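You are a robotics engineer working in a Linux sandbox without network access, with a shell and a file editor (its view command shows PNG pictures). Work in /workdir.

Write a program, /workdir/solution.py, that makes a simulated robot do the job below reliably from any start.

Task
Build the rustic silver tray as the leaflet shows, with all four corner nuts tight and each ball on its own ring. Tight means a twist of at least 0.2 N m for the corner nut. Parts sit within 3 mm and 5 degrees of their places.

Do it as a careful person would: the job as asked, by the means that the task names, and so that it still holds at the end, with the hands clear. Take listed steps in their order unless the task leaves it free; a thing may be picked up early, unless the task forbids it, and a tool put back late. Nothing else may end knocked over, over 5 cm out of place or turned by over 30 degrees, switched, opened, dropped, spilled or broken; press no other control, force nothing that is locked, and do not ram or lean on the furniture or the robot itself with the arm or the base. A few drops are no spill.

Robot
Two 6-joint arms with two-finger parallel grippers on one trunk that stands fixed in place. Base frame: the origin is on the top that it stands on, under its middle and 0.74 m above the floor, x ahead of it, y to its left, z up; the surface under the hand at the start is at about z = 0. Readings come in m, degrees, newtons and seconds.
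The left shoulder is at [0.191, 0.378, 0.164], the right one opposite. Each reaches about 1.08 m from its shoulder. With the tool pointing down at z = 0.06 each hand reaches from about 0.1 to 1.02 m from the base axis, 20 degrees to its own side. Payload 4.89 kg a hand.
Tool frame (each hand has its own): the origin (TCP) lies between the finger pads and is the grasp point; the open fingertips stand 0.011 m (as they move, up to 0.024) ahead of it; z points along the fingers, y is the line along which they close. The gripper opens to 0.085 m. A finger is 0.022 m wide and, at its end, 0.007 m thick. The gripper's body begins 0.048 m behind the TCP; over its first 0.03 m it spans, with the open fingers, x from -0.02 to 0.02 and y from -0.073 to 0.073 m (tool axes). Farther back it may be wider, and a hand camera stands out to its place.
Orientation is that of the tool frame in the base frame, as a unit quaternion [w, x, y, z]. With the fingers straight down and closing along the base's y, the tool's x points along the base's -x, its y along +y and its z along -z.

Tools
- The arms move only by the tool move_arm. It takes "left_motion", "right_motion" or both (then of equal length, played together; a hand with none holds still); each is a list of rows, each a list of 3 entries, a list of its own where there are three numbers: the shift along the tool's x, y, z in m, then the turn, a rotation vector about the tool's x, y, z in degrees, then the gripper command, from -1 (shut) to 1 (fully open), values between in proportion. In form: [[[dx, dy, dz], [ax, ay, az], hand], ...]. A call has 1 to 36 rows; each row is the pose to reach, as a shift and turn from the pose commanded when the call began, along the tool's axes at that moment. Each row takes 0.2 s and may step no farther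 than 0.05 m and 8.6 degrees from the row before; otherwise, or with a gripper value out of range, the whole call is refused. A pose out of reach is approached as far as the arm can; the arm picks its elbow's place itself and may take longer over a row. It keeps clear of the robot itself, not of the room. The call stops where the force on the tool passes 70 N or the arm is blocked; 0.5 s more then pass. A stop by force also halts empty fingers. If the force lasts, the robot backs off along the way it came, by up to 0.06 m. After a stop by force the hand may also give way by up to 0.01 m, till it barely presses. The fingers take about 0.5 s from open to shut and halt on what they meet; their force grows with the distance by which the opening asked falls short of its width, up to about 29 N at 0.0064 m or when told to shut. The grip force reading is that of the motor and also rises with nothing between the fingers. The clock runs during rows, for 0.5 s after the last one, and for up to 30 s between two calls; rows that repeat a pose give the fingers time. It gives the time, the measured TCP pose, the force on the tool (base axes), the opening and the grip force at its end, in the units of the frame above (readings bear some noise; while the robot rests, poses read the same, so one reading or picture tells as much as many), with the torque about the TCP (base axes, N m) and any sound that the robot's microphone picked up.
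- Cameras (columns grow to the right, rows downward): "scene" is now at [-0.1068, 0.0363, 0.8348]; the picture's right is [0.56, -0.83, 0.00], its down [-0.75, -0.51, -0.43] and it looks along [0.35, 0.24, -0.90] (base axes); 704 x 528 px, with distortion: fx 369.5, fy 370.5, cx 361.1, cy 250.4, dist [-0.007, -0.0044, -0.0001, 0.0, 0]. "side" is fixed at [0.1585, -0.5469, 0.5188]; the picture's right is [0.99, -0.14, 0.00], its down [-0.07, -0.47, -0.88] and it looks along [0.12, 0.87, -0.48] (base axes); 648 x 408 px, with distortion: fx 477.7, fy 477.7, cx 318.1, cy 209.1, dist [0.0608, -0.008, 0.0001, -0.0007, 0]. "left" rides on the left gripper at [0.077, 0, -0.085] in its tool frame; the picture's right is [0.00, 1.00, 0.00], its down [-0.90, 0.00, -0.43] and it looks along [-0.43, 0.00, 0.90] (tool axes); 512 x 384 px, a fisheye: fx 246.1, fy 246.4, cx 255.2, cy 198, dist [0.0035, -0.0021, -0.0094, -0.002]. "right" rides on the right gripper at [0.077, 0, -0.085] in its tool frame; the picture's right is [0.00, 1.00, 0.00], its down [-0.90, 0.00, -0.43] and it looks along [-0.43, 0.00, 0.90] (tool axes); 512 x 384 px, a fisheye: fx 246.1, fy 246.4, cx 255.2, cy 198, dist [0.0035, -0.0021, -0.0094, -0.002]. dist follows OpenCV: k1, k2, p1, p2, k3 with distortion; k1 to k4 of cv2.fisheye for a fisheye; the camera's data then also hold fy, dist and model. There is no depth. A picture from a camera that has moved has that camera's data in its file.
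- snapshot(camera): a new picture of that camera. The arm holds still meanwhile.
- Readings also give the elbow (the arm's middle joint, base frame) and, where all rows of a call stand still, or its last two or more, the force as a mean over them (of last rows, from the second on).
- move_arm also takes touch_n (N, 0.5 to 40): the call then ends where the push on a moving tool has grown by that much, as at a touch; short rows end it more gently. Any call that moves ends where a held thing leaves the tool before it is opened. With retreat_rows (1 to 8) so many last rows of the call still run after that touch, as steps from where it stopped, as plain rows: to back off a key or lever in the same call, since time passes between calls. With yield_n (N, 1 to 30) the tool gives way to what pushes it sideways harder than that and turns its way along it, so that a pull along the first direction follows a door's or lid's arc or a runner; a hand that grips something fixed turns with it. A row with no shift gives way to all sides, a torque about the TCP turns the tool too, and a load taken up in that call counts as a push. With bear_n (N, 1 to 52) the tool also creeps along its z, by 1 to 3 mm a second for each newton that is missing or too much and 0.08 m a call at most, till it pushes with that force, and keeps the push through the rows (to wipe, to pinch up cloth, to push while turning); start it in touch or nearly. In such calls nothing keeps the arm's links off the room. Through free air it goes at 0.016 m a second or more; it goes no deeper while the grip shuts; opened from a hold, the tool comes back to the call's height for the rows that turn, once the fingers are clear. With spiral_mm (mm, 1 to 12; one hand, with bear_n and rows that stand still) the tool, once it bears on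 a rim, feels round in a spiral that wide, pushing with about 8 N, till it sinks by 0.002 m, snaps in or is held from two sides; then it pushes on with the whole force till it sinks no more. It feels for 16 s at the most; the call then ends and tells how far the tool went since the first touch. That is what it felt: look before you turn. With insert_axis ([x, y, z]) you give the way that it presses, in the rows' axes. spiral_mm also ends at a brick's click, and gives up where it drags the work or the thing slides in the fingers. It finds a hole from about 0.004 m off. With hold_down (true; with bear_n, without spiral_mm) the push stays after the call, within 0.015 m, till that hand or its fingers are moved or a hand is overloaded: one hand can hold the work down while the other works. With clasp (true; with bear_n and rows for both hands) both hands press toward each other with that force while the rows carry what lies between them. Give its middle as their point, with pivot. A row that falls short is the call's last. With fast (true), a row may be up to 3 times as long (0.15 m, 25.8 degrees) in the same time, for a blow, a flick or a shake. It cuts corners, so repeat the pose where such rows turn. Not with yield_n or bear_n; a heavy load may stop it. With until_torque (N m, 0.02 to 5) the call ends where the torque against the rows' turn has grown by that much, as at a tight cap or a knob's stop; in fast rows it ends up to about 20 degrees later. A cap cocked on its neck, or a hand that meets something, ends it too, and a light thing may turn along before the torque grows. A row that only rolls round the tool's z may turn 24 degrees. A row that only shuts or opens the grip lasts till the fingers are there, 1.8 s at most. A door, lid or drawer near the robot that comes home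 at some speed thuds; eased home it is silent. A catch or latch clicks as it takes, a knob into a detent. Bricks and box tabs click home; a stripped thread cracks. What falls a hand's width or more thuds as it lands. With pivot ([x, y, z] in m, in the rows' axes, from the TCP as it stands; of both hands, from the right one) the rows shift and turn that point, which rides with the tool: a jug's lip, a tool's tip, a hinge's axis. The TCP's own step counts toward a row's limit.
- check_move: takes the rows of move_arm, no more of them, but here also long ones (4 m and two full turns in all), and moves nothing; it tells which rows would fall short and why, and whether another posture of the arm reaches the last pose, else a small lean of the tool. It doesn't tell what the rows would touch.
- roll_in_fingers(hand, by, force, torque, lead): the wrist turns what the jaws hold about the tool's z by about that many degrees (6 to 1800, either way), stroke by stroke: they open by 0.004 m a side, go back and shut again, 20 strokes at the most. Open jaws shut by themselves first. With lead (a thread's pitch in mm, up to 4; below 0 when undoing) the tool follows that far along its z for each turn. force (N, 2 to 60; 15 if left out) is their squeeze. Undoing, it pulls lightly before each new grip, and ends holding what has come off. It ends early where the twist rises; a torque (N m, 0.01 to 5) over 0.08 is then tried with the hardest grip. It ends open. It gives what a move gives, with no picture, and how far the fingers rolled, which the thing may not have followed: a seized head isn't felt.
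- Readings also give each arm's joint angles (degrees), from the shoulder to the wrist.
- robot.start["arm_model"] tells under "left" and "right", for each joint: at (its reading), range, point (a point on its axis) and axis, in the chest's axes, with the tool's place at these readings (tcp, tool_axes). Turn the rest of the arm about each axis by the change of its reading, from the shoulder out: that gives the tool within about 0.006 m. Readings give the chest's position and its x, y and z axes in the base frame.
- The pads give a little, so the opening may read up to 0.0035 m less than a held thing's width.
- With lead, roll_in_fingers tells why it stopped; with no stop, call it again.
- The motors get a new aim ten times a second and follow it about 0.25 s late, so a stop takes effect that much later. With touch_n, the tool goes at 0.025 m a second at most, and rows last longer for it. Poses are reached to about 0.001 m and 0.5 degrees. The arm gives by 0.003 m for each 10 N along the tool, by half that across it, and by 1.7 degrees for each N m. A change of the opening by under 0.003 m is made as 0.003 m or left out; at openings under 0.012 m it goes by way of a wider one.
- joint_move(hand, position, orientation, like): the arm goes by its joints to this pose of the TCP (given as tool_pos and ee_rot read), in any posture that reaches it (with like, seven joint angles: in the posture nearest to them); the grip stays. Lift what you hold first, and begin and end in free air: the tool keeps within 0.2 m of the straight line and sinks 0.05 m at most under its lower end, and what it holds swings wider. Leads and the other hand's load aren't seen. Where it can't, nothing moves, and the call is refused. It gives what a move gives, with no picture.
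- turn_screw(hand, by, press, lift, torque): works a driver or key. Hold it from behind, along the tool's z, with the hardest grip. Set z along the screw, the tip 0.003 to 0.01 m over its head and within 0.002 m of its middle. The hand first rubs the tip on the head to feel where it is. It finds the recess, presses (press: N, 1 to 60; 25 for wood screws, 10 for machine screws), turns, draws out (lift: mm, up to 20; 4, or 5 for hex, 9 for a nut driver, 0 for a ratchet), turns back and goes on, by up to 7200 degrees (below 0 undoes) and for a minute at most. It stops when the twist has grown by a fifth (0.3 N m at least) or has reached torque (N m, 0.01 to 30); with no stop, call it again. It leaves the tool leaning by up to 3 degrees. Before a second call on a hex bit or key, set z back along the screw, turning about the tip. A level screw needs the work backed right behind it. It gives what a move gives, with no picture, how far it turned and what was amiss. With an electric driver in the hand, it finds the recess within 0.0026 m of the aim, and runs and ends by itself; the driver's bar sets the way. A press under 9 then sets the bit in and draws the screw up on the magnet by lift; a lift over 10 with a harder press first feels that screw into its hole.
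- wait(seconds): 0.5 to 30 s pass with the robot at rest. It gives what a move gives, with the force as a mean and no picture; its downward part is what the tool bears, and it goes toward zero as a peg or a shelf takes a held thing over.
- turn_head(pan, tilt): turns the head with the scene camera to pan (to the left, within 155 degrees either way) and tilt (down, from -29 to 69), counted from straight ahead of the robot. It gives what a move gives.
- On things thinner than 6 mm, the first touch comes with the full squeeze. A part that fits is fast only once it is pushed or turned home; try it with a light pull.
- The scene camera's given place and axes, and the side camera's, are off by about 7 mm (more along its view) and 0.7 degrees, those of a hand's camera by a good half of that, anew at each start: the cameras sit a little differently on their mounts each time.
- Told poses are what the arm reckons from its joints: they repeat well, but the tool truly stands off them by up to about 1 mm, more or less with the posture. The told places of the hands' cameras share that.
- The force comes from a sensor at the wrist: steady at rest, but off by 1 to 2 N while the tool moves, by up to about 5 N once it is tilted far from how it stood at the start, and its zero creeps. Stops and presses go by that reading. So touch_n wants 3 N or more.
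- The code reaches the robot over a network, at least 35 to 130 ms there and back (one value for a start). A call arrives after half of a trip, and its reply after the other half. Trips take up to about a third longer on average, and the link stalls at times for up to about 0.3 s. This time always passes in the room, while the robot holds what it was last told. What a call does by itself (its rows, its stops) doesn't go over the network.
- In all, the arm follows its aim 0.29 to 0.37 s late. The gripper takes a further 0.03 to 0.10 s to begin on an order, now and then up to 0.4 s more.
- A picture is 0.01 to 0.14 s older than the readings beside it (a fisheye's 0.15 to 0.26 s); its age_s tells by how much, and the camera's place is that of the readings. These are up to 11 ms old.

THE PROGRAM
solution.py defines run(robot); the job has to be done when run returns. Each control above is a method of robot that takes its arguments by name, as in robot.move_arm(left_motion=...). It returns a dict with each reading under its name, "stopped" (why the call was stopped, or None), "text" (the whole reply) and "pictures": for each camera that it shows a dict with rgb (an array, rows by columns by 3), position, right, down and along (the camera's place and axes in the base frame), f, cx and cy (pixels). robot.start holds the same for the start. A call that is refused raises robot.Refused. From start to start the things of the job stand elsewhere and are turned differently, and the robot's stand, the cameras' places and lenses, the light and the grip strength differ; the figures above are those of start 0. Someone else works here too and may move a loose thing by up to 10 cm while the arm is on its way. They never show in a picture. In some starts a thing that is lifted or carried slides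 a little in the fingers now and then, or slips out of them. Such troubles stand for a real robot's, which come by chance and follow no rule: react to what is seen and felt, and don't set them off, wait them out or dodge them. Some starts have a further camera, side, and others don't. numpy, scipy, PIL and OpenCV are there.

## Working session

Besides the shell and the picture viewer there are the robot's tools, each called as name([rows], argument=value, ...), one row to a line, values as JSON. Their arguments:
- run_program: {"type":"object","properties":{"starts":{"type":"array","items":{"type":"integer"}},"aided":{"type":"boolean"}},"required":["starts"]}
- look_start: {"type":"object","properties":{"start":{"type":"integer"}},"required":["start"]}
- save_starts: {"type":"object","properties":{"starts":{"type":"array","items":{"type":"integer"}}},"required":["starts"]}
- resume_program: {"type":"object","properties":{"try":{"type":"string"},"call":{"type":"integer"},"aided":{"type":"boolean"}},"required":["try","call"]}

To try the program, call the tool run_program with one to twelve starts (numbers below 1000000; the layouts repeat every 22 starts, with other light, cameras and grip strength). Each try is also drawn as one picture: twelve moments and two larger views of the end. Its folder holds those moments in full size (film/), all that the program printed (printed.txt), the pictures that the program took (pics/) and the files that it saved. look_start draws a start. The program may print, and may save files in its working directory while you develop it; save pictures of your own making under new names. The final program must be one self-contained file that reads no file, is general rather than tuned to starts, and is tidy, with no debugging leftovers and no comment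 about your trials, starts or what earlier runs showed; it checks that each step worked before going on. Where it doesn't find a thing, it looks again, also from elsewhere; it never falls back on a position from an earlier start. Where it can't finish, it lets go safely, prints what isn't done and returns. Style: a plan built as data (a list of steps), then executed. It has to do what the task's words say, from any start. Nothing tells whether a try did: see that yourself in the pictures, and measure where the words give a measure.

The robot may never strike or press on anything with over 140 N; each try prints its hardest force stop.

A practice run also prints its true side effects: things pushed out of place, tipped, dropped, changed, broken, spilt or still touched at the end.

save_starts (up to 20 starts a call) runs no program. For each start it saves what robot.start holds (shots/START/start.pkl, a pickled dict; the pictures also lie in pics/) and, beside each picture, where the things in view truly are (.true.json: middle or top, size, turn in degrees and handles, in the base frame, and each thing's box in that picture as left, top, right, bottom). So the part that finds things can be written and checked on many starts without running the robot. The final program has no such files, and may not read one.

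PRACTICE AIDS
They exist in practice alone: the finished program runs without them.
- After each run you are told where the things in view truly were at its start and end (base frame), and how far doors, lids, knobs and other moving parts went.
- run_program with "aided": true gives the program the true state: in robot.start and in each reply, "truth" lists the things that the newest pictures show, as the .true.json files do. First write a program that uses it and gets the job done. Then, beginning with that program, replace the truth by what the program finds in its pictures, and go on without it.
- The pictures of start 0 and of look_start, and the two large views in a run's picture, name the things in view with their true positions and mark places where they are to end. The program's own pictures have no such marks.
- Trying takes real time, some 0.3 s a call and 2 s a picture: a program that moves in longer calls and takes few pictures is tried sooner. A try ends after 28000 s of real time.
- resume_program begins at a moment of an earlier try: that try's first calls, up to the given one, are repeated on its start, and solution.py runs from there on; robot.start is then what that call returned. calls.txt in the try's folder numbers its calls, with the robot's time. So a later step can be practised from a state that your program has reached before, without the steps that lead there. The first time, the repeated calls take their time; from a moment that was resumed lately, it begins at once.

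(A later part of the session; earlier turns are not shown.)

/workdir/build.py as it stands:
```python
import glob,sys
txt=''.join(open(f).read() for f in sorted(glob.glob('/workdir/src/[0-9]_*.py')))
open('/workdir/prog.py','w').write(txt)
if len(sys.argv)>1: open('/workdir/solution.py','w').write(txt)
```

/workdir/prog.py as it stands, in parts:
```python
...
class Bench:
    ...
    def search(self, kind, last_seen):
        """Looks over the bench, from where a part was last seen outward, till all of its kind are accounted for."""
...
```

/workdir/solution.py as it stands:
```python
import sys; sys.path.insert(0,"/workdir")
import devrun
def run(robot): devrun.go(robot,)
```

```bash
cd /workdir
cat src/1_parts.py
```

```text
"""Builds the rustic silver tray: slats, handles, cap nuts, rings and balls, in the leaflet's order.

Everything is found by fitting the parts' outlines to the pictures of the hand cameras.
Lengths are in metres, angles in degrees, and poses are 4 x 4 matrices in the base frame.
"""
import copy
import functools
import itertools
from dataclasses import dataclass, replace

import cv2
import numpy as np
from scipy import fft, ndimage
from scipy.spatial.transform import Rotation


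# ---------------------------------------------------------------- poses

def shift(x=0.0, y=0.0, z=0.0):
    pose = np.eye(4)
    pose[:3, 3] = x, y, z
    return pose


def turn(x=0.0, y=0.0, z=0.0):
    """The pose turned by this rotation vector."""
    pose = np.eye(4)
    pose[:3, :3] = Rotation.from_rotvec([x, y, z], degrees=True).as_matrix()
    return pose


def twist(values):
    return shift(*values[:3]) @ turn(*values[3:])


def untwist(pose):
    return np.r_[pose[:3, 3], Rotation.from_matrix(pose[:3, :3]).as_rotvec(degrees=True)]


def apply(pose, points):
    return np.asarray(points) @ pose[:3, :3].T + pose[:3, 3]


def unit(vectors):
    return vectors / (np.linalg.norm(vectors, axis=-1, keepdims=True) + 1e-12)


def wrap(angle):
    return (angle + 180) % 360 - 180


def yaw_of(pose):
    return np.degrees(np.arctan2(-pose[0, 1], pose[1, 1]))


def tilt_of(pose):
    return np.degrees(np.arccos(min(1.0, abs(pose[2, 2]))))


def level(pose, z=0.0):
    """The pose laid level at this height."""
    return shift(*pose[:2, 3], z) @ turn(z=yaw_of(pose))


def apart(pose, other):
    """The level distance between two poses."""
    return np.linalg.norm(pose[:2, 3] - other[:2, 3])


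inverse = np.linalg.inv


# ---------------------------------------------------------------- the parts of the kit

@dataclass(frozen=True)
class Kind:
    """A sort of part. Its frame lies in the middle of its underside, x along its length.

    A part that has toppled is a kind of its own, which names the upright one and the angle by which it tipped.
    """
    name: str
    shape: str
    length: float
    width: float
    height: float
    colour: str
    upright: 'Kind' = None
    tip: float = 0.0


FLOOR = Kind('floor', 'floor', 0.28, 0.18, 0.012, 'pale')
TRAY = Kind('tray', 'tray', 0.28, 0.18, 0.012, 'pale')
PEG = Kind('peg', 'peg', 0.026, 0.026, 0.004, 'brown')
LONG_SLAT = Kind('long slat', 'slat', 0.28, 0.022, 0.012, 'pale')
SHORT_SLAT = Kind('short slat', 'slat', 0.18, 0.022, 0.012, 'brown')
HANDLE = Kind('handle', 'slat', 0.18, 0.022, 0.012, 'brown')
NUT = Kind('cap nut', 'nut', 0.026, 0.026, 0.024, 'silver')
RING = Kind('ring', 'ring', 0.038, 0.038, 0.015, 'black')
WHITE_BALL = Kind('white ball', 'ball', 0.046, 0.046, 0.046, 'pale')
LARGE_BALL = Kind('large silver ball', 'ball', 0.056, 0.056, 0.056, 'silver')
SMALL_BALL = Kind('small silver ball', 'ball', 0.040, 0.040, 0.040, 'silver')
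GOLD_BALL = Kind('gold ball', 'ball', 0.043, 0.043, 0.043, 'gold')

TOPPLED = [Kind(f'toppled {kind.name}', 'toppled', *size, kind.colour, kind, tip) for kind, tip, size in [
    (LONG_SLAT, 90, (0.28, 0.012, 0.022)), (SHORT_SLAT, 90, (0.18, 0.012, 0.022)), (HANDLE, 90, (0.18, 0.012, 0.022)),
    (RING, 90, (0.038, 0.015, 0.038)),
    (NUT, 90, (0.024, 0.026, 0.026)), (NUT, 121, (0.027, 0.026, 0.028)), (NUT, 180, (0.026, 0.026, 0.024))]]
# A cap nut in a tight spot, which is fetched out whichever way it lies.
STRAY_NUT = replace(NUT, name='stray cap nut', upright=NUT)

POSTS = [(0.125, 0.075), (-0.125, 0.075), (-0.125, -0.075), (0.125, -0.075)]
PEGS = [(-0.082, 0.012), (-0.027, -0.021), (0.027, 0.021), (0.082, -0.012)]
POST_TOP, POST_SHOULDER, POST_RADIUS = 0.071, 0.06, 0.004
HOLE_INSET, HOLE_RADIUS, RING_BORE = 0.015, 0.0048, 0.0144
BAR_HALF, BAR_HEIGHT, BAR_RADIUS = 0.04, 0.039, 0.005
NUT_PROFILE, NUT_BORE = [(0.0103, 0.0), (0.0133, 0.0023), (0.0133, 0.0146), (0.0088, 0.0215), (0.0052, 0.024)], 0.0044
MAT_TOP = 0.008

# Bounds on log brightness, log red/green and log green/blue, each relative to the bench's wood.
COLOURS = {
    'pale': ([-0.25, -0.26, -0.45], [1.0, -0.05, -0.10]),
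    'silver': ([-0.35, -0.30, -0.50], [1.0, -0.04, -0.10]),
    'brown': ([-1.3, 0.02, -0.22], [-0.1, 0.30, 0.12]),
    'black': ([-2.5, -0.35, -0.50], [-0.2, -0.03, -0.10]),
    'gold': ([-0.6, -0.12, 0.20], [0.8, 0.25, 1.5]),
    'bench': ([-0.7, -0.06, -0.12], [0.5, 0.06, 0.12]),
}
# The mix of red, green and blue in which a colour exceeds what usually lies round it.
EXCESS = {'pale': (-0.5, 0, 1), 'silver': (-0.5, 0, 1), 'brown': (1, 0, -1.5), 'gold': (1, 0, -1.5),
          'black': (-1, -1, -1), 'any': (0, 0, 0)}


@dataclass(eq=False)
class Thing:
    """A part at a pose. Its marks are things fixed to it, posed in its frame, by which it is seen."""
    kind: Kind
    pose: np.ndarray
    score: float = 0.0
    marks: tuple = ()

    def moved(self, change):
        return replace(self, pose=change @ self.pose)


def circle(radius, z, centre=(0.0, 0.0), count=32):
    """Points and tangents of a level circle, clockwise from above."""
    angles = np.linspace(0, 2 * np.pi, count, endpoint=False)
    outward = np.c_[np.cos(angles), np.sin(angles), np.zeros(count)]
    return outward * radius + [*centre, z], np.cross(outward, [0, 0, 1.0])


def box(low, high):
    return np.array(list(itertools.product(*zip(low, high))), float)


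BAR_CORNERS = box([-BAR_HALF - BAR_RADIUS, -BAR_RADIUS, HANDLE.height],
                  [BAR_HALF + BAR_RADIUS, BAR_RADIUS, BAR_HEIGHT + BAR_RADIUS])


def lathe(profile):
    return np.vstack([circle(radius, z, count=48)[0] for radius, z in profile])


def holes(kind):
    return [(side * (kind.length / 2 - HOLE_INSET), 0.0) for side in (1, -1)]


def part_of(kind):
    return kind.upright or kind


def ways_to_lie(kind):
    return [kind] + [other for other in TOPPLED if other.upright is kind]


@functools.lru_cache
def tipped(kind, angle):
    """The pose of a part that is tipped by this angle and touches the level z = 0 under its middle."""
    pose = (turn(y=angle) if kind is NUT else turn(x=angle)) @ shift(z=-kind.height / 2)
    return shift(z=-apply(pose, corners(kind))[:, 2].min()) @ pose


def stance(kind):
    """The pose of the part itself in the frame of a kind, which differs once it has toppled."""
    return tipped(part_of(kind), kind.tip)


def has_bar(kind):
    return part_of(kind) is HANDLE


def is_round(kind):
    return kind.length == kind.width


def bar_axis(kind):
    return apply(stance(kind), np.linspace([-0.028, 0, BAR_HEIGHT], [0.028, 0, BAR_HEIGHT], 10))


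def corners(kind):
    """Points whose convex hull is the body of a part, without a handle's bar or the floor's posts."""
    radius = kind.width / 2
    if kind.upright:
        return apply(stance(kind), corners(kind.upright))
    if kind.shape == 'ball':
        angles = np.linspace(0, np.pi, 9)
        return lathe(zip(radius * np.sin(angles), radius * (1 - np.cos(angles))))
    if kind.shape == 'nut':
        return lathe(NUT_PROFILE)
    if kind.shape in ('ring', 'peg'):
        return lathe([(radius, 0), (radius, kind.height)])
    return box([-kind.length / 2, -radius, 0], [kind.length / 2, radius, kind.height])


def hulls(thing):
    """The corners of the convex bodies that a thing is made of, in the base frame; of the tray, only the posts."""
    if thing.kind is TRAY:
        return [apply(thing.pose @ shift(*post), lathe([(POST_RADIUS, 0), (POST_RADIUS, POST_TOP)])) for post in POSTS]
    bar = [apply(thing.pose @ stance(thing.kind), BAR_CORNERS)] if has_bar(thing.kind) else []
    return [apply(thing.pose, corners(thing.kind))] + bar


@functools.lru_cache
def nut_facets():
    """The outward normals of a cap nut's facets, its underside first, and their distances from its origin."""
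    profile = np.array([(0, 0), *NUT_PROFILE, (0, NUT.height)])
    planes = [(*turn(z=angle)[:2, 0] * rise, -run, rise * radius - run * z)
              for (radius, z), (run, rise) in zip(profile, unit(np.diff(profile, axis=0)))
              for angle in range(0, 360, 30 if rise else 360)]
    return np.float32(planes)[:, :3], np.float32(planes)[:, 3]


def render_nut(pose, eye, points):
    """Looks from the eye through these points at a cap nut, which is a dull mirror.

    Returns where the nut is met, how much of the bright room it mirrors there, and its normals; its bore is blank.
    """
    normals, distances = nut_facets()
    eye = apply(inverse(pose), eye).astype(np.float32)
    rays = unit(apply(inverse(pose), points) - eye).astype(np.float32)
    slants = rays @ normals.T + 1e-12
    depths = (distances - normals @ eye) / slants
    entries = np.where(slants < 0, depths, -9)
    facet, depth = entries.argmax(axis=-1), entries.max(axis=-1)
    met = depth < np.where(slants > 0, depths, 9).min(axis=-1)
    bore = (facet == 0) & (np.linalg.norm((eye + rays * depth[..., None])[..., :2], axis=-1) < NUT_BORE)
    normals = normals[facet] * (met & ~bore)[..., None]
    upward = (rays - 2 * (rays * normals).sum(axis=-1, keepdims=True) * normals) @ pose[2, :3]
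    return met, (met & ~bore) * np.clip((upward + 0.85) / 0.9, 0, 1), normals


def silhouette(points, eye, count):
    """Evenly spread points and tangents on the outline of a convex body, as seen from the eye."""
    along = unit(points.mean(axis=0) - eye)
    across = unit(np.cross(along, np.eye(3)[np.argmin(abs(along))]))
    rays = points - eye
    flat = np.c_[rays @ across, rays @ np.cross(along, across)] / np.maximum(rays @ along, 1e-3)[:, None]
    loop = points[cv2.convexHull(flat.astype(np.float32), returnPoints=False).ravel()]
    sides = np.roll(loop, -1, axis=0) - loop
    ends = np.cumsum(np.linalg.norm(sides, axis=1))
    places = (np.arange(count) + 0.5) * ends[-1] / count
    index = np.searchsorted(ends, places)
    tangents = unit(sides[index])
    return loop[index] + sides[index] - tangents * (ends[index] - places)[:, None], tangents


def join(curves):
    return tuple(np.vstack(column) for column in zip(*curves))


def edge(curve, colour, keep=slice(None)):
    """A curve, or a piece of it, with the colour that is expected on its inner side."""
    points, tangents = curve[0][keep], curve[1][keep]
    return points, tangents, np.tile(EXCESS[colour], (len(points), 1))


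def walls_shown(curve, eye):
    """For each point of a level rim: how wide the wall under it looks, per height of wall."""
    return (np.cross([0, 0, 1.0], curve[1]) * (eye - curve[0])).sum(axis=1) / eye[2]


def outline(kind, eye):
    """The edges that a part shows to an eye in its own frame, in groups."""
    radius, top = kind.width / 2, kind.height
    if kind.shape == 'tray':
        return []
    if kind.shape == 'ball':
        sight = eye - [0, 0, radius]
        share = radius / max(np.linalg.norm(sight), 1.1 * radius)
        facing = Rotation.align_vectors([sight], [[0, 0, 1]])[0]
        points, tangents = circle(radius * np.sqrt(1 - share ** 2), radius * share, count=48)
        return [edge((facing.apply(points) + [0, 0, radius], facing.apply(tangents)), 'any')]
    rim = silhouette(corners(kind), eye, max(40, round(kind.length * 500)))
    if kind.shape == 'nut':
        return [join([edge(rim, kind.colour), edge(circle(*NUT_PROFILE[-2]), kind.colour)])]
    if kind.shape == 'ring':
        outer, foot = circle(radius, top), circle(RING_BORE, 0.0)
        wall = walls_shown(outer, eye)
        lower = rim[0][:, 2] < top - 1e-6
        return [join([edge(circle(RING_BORE, top), 'black'), edge(outer, 'pale', wall > 0.12),
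                      edge(outer, 'black', wall < 0.12), edge(rim, 'black', lower), edge(foot, 'pale', wall < -0.2)])]
    if kind.shape == 'floor':
        return [edge(rim, kind.colour, rim[0][:, 2] > top - 1e-6)]
    if kind.length < 0.1:
        return [edge(rim, kind.colour)]
    face = silhouette(box([-kind.length / 2, -radius, top], [kind.length / 2, radius, top]), eye, len(rim[0]))
    walled = walls_shown(face, eye) > 0.15
    if kind.upright:
        ends, foot = abs(face[1][:, 0]) < 0.7, (rim[0][:, 2] < 1e-4) & (abs(rim[1][:, 0]) > 0.7)
        groups = [join([edge(face, kind.colour, ~walled & ~ends), edge(face, 'pale', walled & ~ends), edge(rim, 'any', foot)]),
                  edge(face, 'any', ends)]
    else:
        groups = [join([edge(face, kind.colour, ~walled), edge(face, 'pale', walled)]),
                  join(edge(circle(HOLE_RADIUS, top, hole, 24), 'black') for hole in holes(kind))]
    if has_bar(kind):
        axis = bar_axis(kind)
        aside = unit(np.cross(eye - axis[0], [1.0, 0, 0])) * BAR_RADIUS
        groups.append(join(edge((axis + side * aside, np.tile([side, 0.0, 0], (10, 1))), 'silver') for side in (1, -1)))
    return groups


def edges_of(thing, eye):
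    """The outline of a thing together with that of its marks, less their holes, in its own frame."""
    marks = [(mark.pose, *curve) for mark in thing.marks for curve in outline(mark.kind, apply(inverse(mark.pose), eye))[::2]]
    return outline(thing.kind, eye) + [(apply(pose, points), tangents @ pose[:3, :3].T, excess)
                                       for pose, points, tangents, excess in marks]


def patches(kind):
    """Groups of points at which a part shows a colour, each with that colour."""
    top = kind.height
    if kind.shape in ('floor', 'tray'):
        return [(circle(0.052, top)[0], kind.colour)]
    if kind.length > 0.1:
        half = np.linspace([0.05 if kind is HANDLE else 0.0, 0, top], [kind.length / 2 - 0.024, 0, top], 12)
        return [(half, kind.colour), (half * [-1, 1, 1], kind.colour)] + [(bar_axis(kind), 'silver')] * has_bar(kind)
    if kind.shape == 'ring':
        return [(circle((kind.width / 2 + RING_BORE) / 2, top)[0], kind.colour)]
    z = 0.5 * top if kind.shape == 'ball' else 0.9 * top
    return [(lathe([(share * kind.width, z) for share in (0.09, 0.18, 0.27)]), kind.colour)]


# ---------------------------------------------------------------- the gripper's shape

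def finger_reach(gap):
    """How far the fingertips stand ahead of the TCP at this opening."""
    return np.sqrt(0.05715 ** 2 - (gap / 2 - 0.005) ** 2) - 0.0321


def gripper_boxes(gap):
    """Boxes in the tool frame that cover the pads, the fingers, the knuckles and the palm."""
    tip, inner = finger_reach(gap), gap / 2
    halves = [([-0.011, inner, tip - 0.014], [0.011, inner + 0.007, tip]),
              ([-0.011, inner, tip - 0.04], [0.011, inner + 0.0125, tip - 0.014]),
              ([-0.016, inner, -0.048], [0.016, inner + 0.031, tip - 0.04]),
              ([-0.02, 0.0, -0.09], [0.02, 0.052 + inner / 2, -0.048])]
    return [box(low, high) * [1, side, 1] for low, high in halves for side in (1, -1)]
```

```bash
cd /workdir; sed -n 1,365p src/2_vision.py
```

```text
# ---------------------------------------------------------------- seeing

def sample(image, pixels):
    """The image's values at these (column, row) places."""
    places = pixels.reshape(len(pixels), -1, 2).astype(np.float32)
    values = cv2.remap(image, places, None, cv2.INTER_LINEAR)
    return values.reshape(pixels.shape[:-1] + image.shape[2:])


def colour_size(change):
    """The size of changes in red, green and blue; hue counts for more than brightness."""
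    light = change.mean(axis=-1, keepdims=True)
    return np.linalg.norm(light + 2.5 * (change - light), axis=-1) / np.sqrt(3)


def is_colour(tones, colour):
    low, high = COLOURS[colour]
    return ((tones > low) & (tones < high)).all(axis=-1)


class View:
    """One picture of a hand camera. The mount is that camera's correction, shared by its views."""

    def __init__(self, picture, tool, gap, mount):
        self.lens, self.tool, self.mount = picture, tool, mount
        axes = np.array([picture['right'], picture['down'], picture['along']], float).T
        self.told = shift(*picture['position'])
        self.told[:3, :3] = Rotation.from_matrix(axes).as_matrix()
        rgb = picture['rgb'].astype(np.float32) + 4
        rows, columns = np.indices(rgb.shape[:2])
        lit = np.hypot(columns - picture['cx'], rows - picture['cy']) < 1.05 * picture['f']
        self.clear = cv2.erode(lit.astype(np.uint8), np.ones((5, 5), np.uint8), borderValue=0)
        for points in gripper_boxes(gap):
            self.hide(apply(tool, points))
        logs = np.log(cv2.GaussianBlur(rgb, (0, 0), 0.8))
        seen = logs[self.clear > 0]
        warmth = seen[:, 0] - seen[:, 2]
        wooden = (warmth > np.percentile(warmth, 92) - 0.15) & (seen[:, 1] > np.percentile(seen[:, 1], 35))
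        wood = np.median(seen[wooden] if wooden.any() else seen, axis=0)
        self.image = rgb / np.exp(wood)
        red, green, blue = np.moveaxis(logs - wood, 2, 0)
        self.tones = np.dstack([(red + green + blue) / 3, red - green, green - blue])

    def camera(self):
        return self.told @ twist(self.mount)

    def project(self, points, camera=None):
        x, y, z = np.moveaxis(apply(inverse(self.camera() if camera is None else camera), points), -1, 0)
        aside = np.hypot(x, y) + 1e-12
        angle = np.minimum(np.arctan2(aside, z), 1.4)
        scale = angle * np.polyval([*self.lens['dist'][::-1], 1], angle ** 2) / aside
        return np.stack([self.lens['f'] * x * scale + self.lens['cx'], self.lens['fy'] * y * scale + self.lens['cy']], -1)

    def hide(self, points):
        """Marks the convex body with these corners as standing in the way."""
        rim = self.project(silhouette(points, self.camera()[:3, 3], 120)[0])
        polygon = [np.round(rim).astype(np.int32)]
        cv2.fillPoly(self.clear, polygon, 0)
        cv2.polylines(self.clear, polygon, True, 0, 7)

    def without(self, things, above=0.0):
        """This view, with the places of these things left out, as far as they stand above a height."""
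        view = copy.copy(self)
        view.clear = self.clear.copy()
        for hull in (hull for thing in things for hull in hulls(thing)):
            if hull[:, 2].max() > above + 0.002:
                view.hide(np.maximum(hull, [-9, -9, above]))
        return view

    def shows(self, pixels):
        return sample(self.clear, pixels) > 0

    def edges(self, pose, curve, window):
        """Looks across each point of a posed curve for the likeliest edge within so many pixels."""
        points, tangents, excess = curve
        pixels = self.project(apply(pose, points))
        along = unit(self.project(apply(pose, points + tangents * 1e-4)) - pixels)
        inward = along[:, ::-1] * [-1, 1]
        steps = np.arange(-window - 1, window + 1.01, 0.25)
        line = pixels[:, None] + steps[:, None] * inward[:, None]
        before, middle, after = (sample(self.image, line + k * along[:, None]) for k in (-1, 0, 1))
        profile, steps = (before + middle + after) / 3, steps[4:-4]
        change = profile[:, 8:] - profile[:, :-8]
        slope, drift = colour_size(change), colour_size((after - before)[:, 4:-4])
        belief = np.where((change * excess[:, None]).sum(axis=2) < 0, 0.3, 1.0) * slope ** 2 / (slope ** 2 + 3 * drift ** 2 + 1e-9)
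        best = (np.arange(len(points)), np.argmax(slope * belief * np.exp(-0.5 * (steps / window) ** 2), axis=1))
        crest = np.maximum(slope - 0.6 * slope[best][:, None], 0) * (abs(steps - steps[best[1], None]) < 1.3)
        offsets = crest @ steps / (crest.sum(axis=1) + 1e-9)
        contrast = slope[best] / (profile[:, 4:-4].mean(axis=2)[best] + 0.1)
        strength = np.clip((contrast - 0.03) / 0.09, 0, 1) * belief[best]
        return pixels + offsets[:, None] * inward, inward, offsets, strength, self.shows(pixels)

    def outline(self, thing):
        """The thing's groups of edges, in its own frame, as they face this camera."""
        return edges_of(thing, apply(inverse(thing.pose), self.camera()[:3, 3]))

    def shares(self, thing):
        """For each of the thing's groups of edges, how well it is found, from 0 to 1; nan if it is out of view."""
        shares = []
        for curve in self.outline(thing):
            offsets, strength, shown = self.edges(thing.pose, curve, 2)[2:] if len(curve[0]) else np.zeros((3, 1))
            shares.append(np.mean((strength * np.exp(-(offsets / 1.8) ** 2))[shown]) if shown.mean() > 0.3 else np.nan)
        return np.array(shares)

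    def tones_at(self, points):
        pixels = self.project(points)
        return sample(self.tones, pixels)[self.shows(pixels)]

    def has_colours(self, thing):
        for points, colour in patches(thing.kind):
            tones = self.tones_at(apply(thing.pose, points))
            if len(tones) < 3 or not is_colour(np.median(tones, axis=0), colour):
                return False
        return True

    def rate(self, thing):
        """How surely the picture shows the whole thing at its pose, from 0 to 1."""
        shown = self.shows(self.project(apply(thing.pose, join(self.outline(thing))[0]))).mean()
        return self.has_colours(thing) * match(thing, [self]) * min(1.0, shown / 0.75)

    def stands_out(self, thing):
        """Whether a thing's surroundings are other than pale, as those of a print on the leaflet are."""
        around = self.tones_at(apply(thing.pose, circle(thing.kind.length / 2 + 0.008, thing.kind.height / 2)[0]))
        return len(around) > 8 and is_colour(around, 'pale').mean() < 0.3


def match(thing, views):
    """How well the thing's edges are found where the views show them, from 0 to 1."""
    groups = np.transpose([view.shares(thing) for view in views])
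    shares = [np.nanmean(group) for group in groups if not np.isnan(group).all()]
    if len(shares) < (1 if thing.kind.length < 0.1 else 2):
        return 0.0
    return np.median(shares) if thing.kind is TRAY else (np.mean(shares) + min(shares)) / 2


def fit(thing, views, spread, windows=(6, 4, 2, 2), mount_spread=(0,) * 6):
    """Returns the thing moved till its outline lies on the edges in the views.

    The spread tells how far its pose may be off, along and about its own axes.
    With a mount_spread, the mount of the one camera that took the views is corrected as well.
    """
    start, first_mount = thing.pose, views[0].mount.copy()
    scale = np.r_[spread, mount_spread]
    values, free = np.zeros(12), np.flatnonzero(scale)
    for window in windows:
        found = []
        for view in views:
            curve = join(view.outline(thing))
            pixels, normals, _, strength, shown = view.edges(thing.pose, curve, window)
            found.append((curve[0], pixels, normals, strength * shown))

        def misses(trial):
            pose, remount = start @ twist(trial[:6] * scale[:6]), (trial - values)[6:] * scale[6:]
            seen = [view.project(apply(pose, edges[0]), view.told @ twist(view.mount + remount))
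                    for view, edges in zip(views, found)]
            return np.concatenate([((place - edges[1]) * edges[2]).sum(axis=1) for place, edges in zip(seen, found)])

        miss = misses(values)
        slopes = np.stack([(misses(values + 1e-3 * np.eye(12)[k]) - miss) / 1e-3 for k in free], axis=1)
        trust, step = np.concatenate([edges[3] for edges in found]), np.zeros(len(free))
        for width in window * np.array([1.0, 0.5, 0.3, 0.2, 0.2]):
            weights = trust / (1 + ((miss + slopes @ step) / width) ** 2) / (0.6 * window) ** 2
            step = -np.linalg.solve(slopes.T * weights @ slopes + np.eye(len(free)),
                                    slopes.T @ (weights * miss) + values[free])
        values[free] += step
        views[0].mount[:] = first_mount + values[6:] * scale[6:]
        thing = replace(thing, pose=start @ twist(values[:6] * scale[:6]))
    return replace(thing, score=match(thing, views))


def best_fit(thing, changes, views, *settings):
    """The best of the fits that begin at these changes of the thing's pose; the first is favoured."""
    fits = [fit(replace(thing, pose=thing.pose @ change), views, *settings) for change in changes]
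    return max(fits, key=lambda found: found.score + 0.03 * (found is fits[0]))


def refit(thing, views, spread):
    """The better of a fit that keeps to the nearest edges and one that looks farther afield."""
    return max((fit(thing, views, spread, windows) for windows in ((2, 2, 2), (6, 4, 2, 2))), key=lambda found: found.score)


def moved_lengthwise(thing, views, reach):
    """A long thing, shifted along its length to where it matches best."""
    moves = (replace(thing, pose=thing.pose @ shift(x)) for x in np.arange(-reach, reach + 0.001, 0.002))
    return max(moves, key=lambda moved: match(moved, views))


def lying_spread(kind):
    """How far a first guess at a lying part's pose may be off."""
    if kind.shape in ('floor', 'tray'):
        return [0.01, 0.01, 0.001, 0, 0, 4]
    if is_round(kind):
        return [0.01, 0.01, 0.003, 0, 0, 0]
    return [0.01, 0.01, 0.003, 0, 2, 4] if kind.length > 0.1 else [0.01, 0.01, 0.003, 0, 0, 10]


def distinct_yaws(kind):
    """The turns about the upright under which a part has to be looked for."""
    if is_round(kind):
        return np.zeros(1)
    widest = 180 if kind.upright is HANDLE else 90
    return np.arange(-widest, widest, 2 if kind.length > 0.1 else 10)


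def level_grid(middle, across):
    """The points of a square, level grid round a middle."""
    return np.stack(np.broadcast_arrays(across[:, None], across, 0.0), axis=-1) + middle


def edge_field(image, blur, faint):
    """The edges in an image as complex numbers: twice their direction, and a size that nears 1 unless they are faint."""
    image = cv2.GaussianBlur(np.float32(image), (0, 0), blur)
    down, right = (cv2.Sobel(image, cv2.CV_32F, *order) / 8 for order in ((0, 1), (1, 0)))
    field = ((down + 1j * right) ** 2).sum(axis=2).astype(np.complex64)
    return field / (abs(field) + faint ** 2)


def guesses(view, thing, radius):
    """Level poses within the radius of the thing's, where edges run as its own do seen from above."""
    kind = thing.kind
    cell = 0.002 if kind.length > 0.1 else 0.001
    size = fft.next_fast_len(int((2 * radius + kind.length + 0.02) / cell))
    points, tangents, _ = join(edges_of(thing, np.array([0, 0, 9.0])))
    across = (np.arange(size) - size // 2) * cell
    z = thing.pose[2, 3]
    ground = level_grid(thing.pose[:3, 3] + [0, 0, np.median(points[:, 2])], across)
    pixels = view.project(ground)
    field = edge_field(sample(view.tones, pixels) * [1, 2.5, 2.5], 0.001 / cell, 15 * cell) * view.shows(pixels)
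    blur = np.exp(-2 * (np.pi * 0.001 * fft.fftfreq(size, cell)) ** 2).astype(np.float32)
    spectrum = fft.fft2(field) * blur[:, None] * blur
    best, yaws = np.zeros((size, size), np.float32), np.zeros((size, size))
    for yaw in yaw_of(thing.pose) + distinct_yaws(kind):
        cells = np.round(apply(turn(z=yaw), points)[:, :2] / cell).astype(int) % size
        runs = apply(turn(z=yaw), tangents)
        stencil = np.zeros((size, size), np.complex64)
        np.add.at(stencil, tuple(cells.T), -(runs[:, 0] + 1j * runs[:, 1]) ** 2 / len(points))
        match = fft.ifft2(spectrum * fft.fft2(stencil).conj()).real
        yaws[match > best] = yaw
        best = np.maximum(best, match)
    best *= np.hypot(across[:, None], across) < radius
    peaks = np.argwhere((best > 0.15) & (best == cv2.dilate(best, np.ones((9, 9), np.uint8))))
    peaks = sorted(map(tuple, peaks), key=lambda peak: -best[peak])[:40]
    return [shift(*ground[peak][:2], z) @ turn(z=yaws[peak]) for peak in peaks]


def overlap(thing, other):
    """Whether two things claim the same spot."""
    for first, second in ((thing, other), (other, thing)):
        x, y, z = apply(inverse(first.pose), second.pose[:3, 3])
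        along = abs(first.pose[:3, 0] @ second.pose[:3, 0]) > 0.97 or min(first.kind.length, second.kind.length) < 0.1
        if along and abs(x) < first.kind.length / 2 and abs(y) < max(0.011, first.kind.width / 2) and abs(z) < 0.035:
            return True
    return False


def distinct(things):
    """The things, best first, less those that only explain a better one's spot."""
    kept = []
    for thing in sorted(things, key=lambda thing: -thing.score - 0.3 * (has_bar(thing.kind) or thing.kind.shape == 'ball')):
        if not any(overlap(thing, other) for other in kept):
            kept.append(thing)
    return kept


def sure(thing, allowance=0.0):
    """Whether a thing matches well enough; less will do where it is expected anyway."""
    least = {NUT: 0.36, RING: 0.5, TRAY: 0.45}.get(part_of(thing.kind), 0.55)
    return thing.score > max(least - allowance, 0.36)


def likely(view, kind, middle, radius, count):
    """The likeliest few guesses at a kind that have its colours."""
    things = (Thing(kind, pose) for pose in guesses(view, Thing(kind, middle), radius))
    return list(itertools.islice(filter(view.has_colours, things), count))


def detect(view, thing, radius):
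    """All that the view shows of the thing's kind within the radius of its pose."""
    found = []
    for pose in guesses(view, thing, radius):
        guess = replace(thing, pose=pose)
        if view.has_colours(guess):
            guess = fit(guess, [view], lying_spread(thing.kind))
            found.append(replace(guess, score=view.rate(guess)))
    return distinct(filter(sure, found))


def on_bench(view, kinds, middle, radius):
    """The parts of these kinds that a view shows standing on the bench near a spot."""
    return [thing for kind in kinds for thing in detect(view, Thing(kind, shift(*middle, MAT_TOP)), radius)]


def nut_likeness(view, middle, poses):
    """How like a cap nut the view is, for each pose and each shift by whole millimetres.

    The likeness is made of the shading of the whole spot, the gleam within the nut, and the edges of its facets.
    Returns these likenesses, and how much of the nut the view would show at each shift.
    """
    reach, size = 9, 45
    ground = level_grid(middle, np.arange(-reach - size // 2, reach + size // 2 + 1) * 0.001)
    pixels, eye, core = view.project(ground), view.camera()[:3, 3], ground[reach:-reach, reach:-reach]
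    inside = np.linalg.norm(np.cross(core - middle, unit(middle - eye)), axis=-1) < 0.018
    tones = sample(view.tones, pixels) * np.float32([1, 1.5, 1.5])
    shown, tones, edges = (np.lib.stride_tricks.sliding_window_view(image, (size, size), (0, 1))[..., inside]
                           for image in (view.shows(pixels)[..., None], tones, edge_field(tones, 0.7, 0.03)))
    tones = (tones - (tones * shown).sum(axis=-1, keepdims=True) / (shown.sum(axis=-1, keepdims=True) + 1)) * shown
    edges = edges * shown[:, :, 0]
    renders = [render_nut(pose, eye, core) for pose in poses]
    shades = np.array([cv2.GaussianBlur(np.float32(np.dstack(render[:2])), (0, 0), 0.8)[inside] for render in renders])
    facets = unit(np.array([edge_field(render[2], 0.7, 0.1)[inside] for render in renders]))
    basis = np.linalg.qr(shades - shades.mean(axis=1, keepdims=True))[0]
    explained = (np.tensordot(np.float32(tones), basis, (3, 1)) ** 2).sum(axis=(2, 4))
    shading = explained / ((tones ** 2).sum(axis=(2, 3))[..., None] + 0.04 ** 2 * inside.sum())
    bodies, light = np.float32(shades[..., 0] > 0.5), np.float32(tones[:, :, 0])
    areas = bodies.sum(axis=1)
    gleams = unit((shades[..., 1] - (shades[..., 1] * bodies).sum(axis=1, keepdims=True) / areas[:, None]) * bodies)
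    gleam = light @ gleams.T / np.sqrt(light ** 2 @ bodies.T - (light @ bodies.T) ** 2 / areas + 0.05 ** 2 * areas)
    return (shading + gleam + 3 * (unit(edges) @ facets.conj().T).real) / 5, shown.mean(axis=-1)


def measure_nut(point, views, expected=None):
    """The cap nut near a point, lying as the views bear out best; in doubt it stands upright, or as expected."""
    found = []
    for z in (0.0, MAT_TOP, FLOOR.height):
        nuts = [Thing(kind, shift(*point, z) @ turn(z=yaw))
                for kind in ways_to_lie(NUT) for yaw in range(0, 30 if is_round(kind) else 360, 12)]
        poses = [nut.pose @ stance(nut.kind) for nut in nuts]
        maps = [nut_likeness(view, np.r_[point, z + 0.013], poses) for view in views]
        scores = sum(likeness * shown for likeness, shown in maps) / np.maximum(sum(shown for _, shown in maps), 0.8 + 0.1 * len(views))
        scores += [0.03 * (nut.kind is NUT) + 0.03 * (nut.kind is expected) for nut in nuts]
        *cell, index = np.unravel_index(scores.argmax(), scores.shape)
        spot = shift(*(point + 0.001 * (np.array(cell) - len(scores) // 2)), z)
        kind = nuts[index].kind
        found.append(Thing(kind, spot if is_round(kind) else spot @ turn(z=yaw_of(nuts[index].pose)), scores.max()))
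    return max(found, key=lambda nut: nut.score)


def detect_nuts(views, middle, radius):
    """All the cap nuts that the views show near a spot, however they lie."""
    points = []
    for view in views:
        for guess in likely(view, NUT, shift(*middle, MAT_TOP), radius, 8):
            if all(np.linalg.norm(guess.pose[:2, 3] - point) > 0.006 for point in points):
                points.append(guess.pose[:2, 3])
    nuts = (measure_nut(point, views) for point in points)
    return distinct(nut for nut in nuts if sure(nut) and any(view.has_colours(nut) for view in views))


def measure(thing, views):
    """The thing fitted to views from several sides, in all the ways in which it can lie askew."""
    kind = thing.kind
    if part_of(kind) is NUT:
        nut = measure_nut(thing.pose[:2, 3], views, kind)
        if kind is STRAY_NUT:
            return Thing(kind, shift(*nut.pose[:3, 3]) @ turn(z=yaw_of(thing.pose)), nut.score)
        return replace(refit(nut, views, [0.002, 0.002, 0.003, 0, 0, 0]), score=nut.score) if nut.kind is NUT else nut
    if kind.length < 0.1:
        return refit(thing, views, [0.005, 0.005, 0.005, 0, 0, 0 if is_round(kind) else 10])
    middle, spread = shift(z=kind.height / 2), [0.005, 0.005, 0.005, 10, 6, 3]
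    rolls = [middle @ turn(x=roll) @ inverse(middle) for roll in (0, -22, 22)]
    return max(best_fit(thing, rolls, views, spread), fit(thing, views, spread, (2, 2, 2)), key=lambda found: found.score)
```

```bash
cd /workdir; grep -h SOUND runs/05[2]*/log.txt runs/046*/log.txt | sed 's/^\[[0-9]*\]//' | sort | uniq -c; for d in runs/052_*; do python3 - $d <<'E'
import sys,re
L=open(sys.argv[1]+'/log.txt').read().split('\n');out=[];cur=[]
for l in L:
    m=re.search(r'twist (-?[\d.]+)',l)
    if m: cur.append(float(m[1]))
    if 'screwed' in l: out.append('%.2f/%d z%s'%(max(cur),len(cur),l.split()[4]));g=l.split()[6];cur=[]
print(sys.argv[1],g,out)
E
done; python3 build.py; awk 'length>120{print FILENAME": "FNR": "length}' src/*.py | wc -l; awk 'length>125{print FILENAME": "FNR": "length}' src/*.py; python3 - <<'E'
import ast,re,collections
s=open('/workdir/prog.py').read();t=ast.parse(s)
names=set()
for n in ast.walk(t):
    if isinstance(n,(ast.FunctionDef,ast.ClassDef)): names.add(n.name)
    if isinstance(n,ast.Name) and isinstance(n.ctx,ast.Store): names.add(n.id)
    if isinstance(n,ast.Attribute) and isinstance(n.ctx,ast.Store): names.add(n.attr)
for n in sorted(names):
    if len(re.findall(r'\b'+n+r'\b',s))<2: print('unused',n)
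for f in ast.walk(t):
    if isinstance(f,ast.FunctionDef):
        st={n.id for n in ast.walk(f) if isinstance(n,ast.Name) and isinstance(n.ctx,ast.Store)}|{a.arg for a in f.args.args}
        ld={n.id for n in ast.walk(f) if isinstance(n,ast.Name) and isinstance(n.ctx,ast.Load)}
        if st-ld-{'_','self'}: print(f.name,st-ld-{'_','self'})
E
```

```text
      1    SOUND ['heard: crash']
      3    SOUND ['heard: thud']
runs/052_start67 31.8 ['0.31/3 z59.4', '0.28/4 z59.4', '0.29/7 z60.5', '0.29/4 z60.8']
runs/052_start70 40.2 ['0.28/4 z60.3', '0.27/4 z60.8', '0.27/4 z60.5', '0.31/2 z60.2']
runs/052_start71 32.2 ['0.34/3 z60.0', '0.35/4 z60.7', '0.27/3 z60.0', '0.28/3 z61.0']
runs/052_start72 39.7 ['0.33/3 z60.1', '0.27/1 z60.4', '0.31/4 z60.7', '0.30/2 z60.3']
runs/052_start74 36.1 ['0.31/2 z60.4', '0.36/3 z59.9', '0.33/6 z59.8', '0.27/1 z60.1']
runs/052_start75 41.1 ['0.27/2 z60.2', '0.37/3 z60.5', '0.27/4 z60.1', '0.31/4 z60.8']
runs/052_start77 34.0 ['0.33/4 z60.9', '0.28/4 z60.1', '0.30/5 z60.2', '0.33/7 z60.0']
runs/052_start78 24.0 ['0.27/4 z61.0', '0.28/1 z60.0', '0.23/11 z60.4', '0.30/7 z60.3']
runs/052_start79 34.6 ['0.29/6 z59.8', '0.28/3 z60.1', '0.28/5 z61.1', '0.28/5 z59.3']
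runs/052_start80 41.0 ['0.28/4 z60.0', '0.38/3 z60.0', '0.32/2 z60.2', '0.28/3 z60.0']
runs/052_start82 29.1 ['0.27/3 z59.7', '0.27/4 z59.6', '0.27/3 z60.3', '0.30/6 z59.5']
runs/052_start85 41.7 ['0.30/5 z61.2', '0.35/3 z59.8', '0.28/5 z59.7', '0.29/2 z59.3']
25
src/1_parts.py: 310: 127
src/1_parts.py: 324: 126
src/2_vision.py: 87: 131
src/2_vision.py: 331: 136
src/3_arm.py: 76: 132
src/4_grips.py: 59: 129
src/5_bench.py: 223: 131
src/5_bench.py: 265: 127
```

```bash
cd /workdir; awk 'length>120{print FILENAME":"FNR": "$0}' src/*.py; cat build.py ed.py
```

```text
src/1_parts.py:310:         groups = [join([edge(face, kind.colour, ~walled & ~ends), edge(face, 'pale', walled & ~ends), edge(rim, 'any', foot)]),
src/1_parts.py:324:     marks = [(mark.pose, *curve) for mark in thing.marks for curve in outline(mark.kind, apply(inverse(mark.pose), eye))[::2]]
src/2_vision.py:54:         return np.stack([self.lens['f'] * x * scale + self.lens['cx'], self.lens['fy'] * y * scale + self.lens['cy']], -1)
src/2_vision.py:87:         belief = np.where((change * excess[:, None]).sum(axis=2) < 0, 0.3, 1.0) * slope ** 2 / (slope ** 2 + 3 * drift ** 2 + 1e-9)
src/2_vision.py:181:     return max((fit(thing, views, spread, windows) for windows in ((2, 2, 2), (6, 4, 2, 2))), key=lambda found: found.score)
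src/2_vision.py:213:     """The edges in an image as complex numbers: twice their direction, and a size that nears 1 unless they are faint."""
src/2_vision.py:261:     for thing in sorted(things, key=lambda thing: -thing.score - 0.3 * (has_bar(thing.kind) or thing.kind.shape == 'ball')):
src/2_vision.py:331:         scores = sum(likeness * shown for likeness, shown in maps) / np.maximum(sum(shown for _, shown in maps), 0.8 + 0.1 * len(views))
src/2_vision.py:363:     return max(best_fit(thing, rolls, views, spread), fit(thing, views, spread, (2, 2, 2)), key=lambda found: found.score)
src/2_vision.py:376:     has_slid = np.linalg.norm(slid.pose[:3, 3] - thing.pose[:3, 3]) > 0.0015 and slid.score > match(thing, [view]) + 0.08
src/3_arm.py:76:         rise = np.arctan2(up, out) + np.arccos(np.clip((UPPER_ARM ** 2 + span ** 2 - FOREARM ** 2) / (2 * UPPER_ARM * span), -1, 1))
src/3_arm.py:93:         columns = [(self.base, 0.11), (shoulder, 0.12), (self.base * [1, -1], SHOULDER_SWEEP + 0.02), (np.zeros(2), 0.09)]
src/3_arm.py:124:             raise Trouble(f'the {self.hand} arm did not get to {path[-1][:3, 3].round(3)}: {stopped or "it fell short"}')
src/4_grips.py:39:     return np.vstack([np.vstack([solid, (solid[:4] + solid[4:]) / 2, (solid[::2] + solid[1::2]) / 2]) for solid in solids])
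src/4_grips.py:59:         grip = shift(offset, 0, middle) @ turn(z=facing) @ turn(x=180) @ turn(y=lean) @ shift(z=depth - finger_reach(kind.width))
src/5_bench.py:61:         boards = (self.tray.pose @ shift(z=FLOOR.height / 2), [FLOOR.length / 2, FLOOR.width / 2, FLOOR.height / 2], 0.0)
src/5_bench.py:116:         return [view.without([self.tray, *self.built()] * (kind.length < 0.1), FLOOR.height + kind.height) for view in views]
src/5_bench.py:138:         ends = [abs(thing.pose[0, 0]) * LONG_SLAT.length / 2 + thing.pose[0, 3] for thing in seen if thing.kind is LONG_SLAT]
src/5_bench.py:223:         found = [self.verified(thing, views, 0.12 * (thing in near)) for thing in near + list(filter(self.could_be_loose, others))]
src/5_bench.py:248:         """Notes for each cell its distance from anything that is neither bare bench nor the floor; below zero, within it."""
src/5_bench.py:265:         grid = [(x * kind.length / 2, y * kind.width / 2, 0, 1) for x in np.linspace(-1, 1, 15) for y in np.linspace(-1, 1, 9)]
src/6_skills.py:101:             return self.blindness(tool) + (200 / (last - first) + 0.005 * abs(first + last) if last - first > 40 else np.inf)
src/6_skills.py:323:         """Gets a part of the kind lined up over the place. Returns the arm that holds it, and the place as turned for it."""
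src/6_skills.py:341:         """Lowers the held part, feeling for the way where it is held up. Returns whether it came this near its place."""
src/7_plan.py:19:             plan.append(Step(f'layer {layer}: {kind.name} {count}', 'fit_in', (kind, shift(z=layer * FLOOR.height) @ place)))
import glob,sys
txt=''.join(open(f).read() for f in sorted(glob.glob('/workdir/src/[0-9]_*.py')))
open('/workdir/prog.py','w').write(txt)
if len(sys.argv)>1: open('/workdir/solution.py','w').write(txt)
def sub(f,a,b):
    s=open('/workdir/src/'+f).read();assert s.count(a)==1,(f,a,s.count(a));open('/workdir/src/'+f,'w').write(s.replace(a,b))
def between(f,a,b,new):
    """replace from the start of a up to (not including) b"""
    s=open('/workdir/src/'+f).read();assert s.count(a)==1,(f,a,s.count(a));i=s.index(a);j=s.index(b,i+1) if b else len(s);open('/workdir/src/'+f,'w').write(s[:i]+new+s[j:])
```

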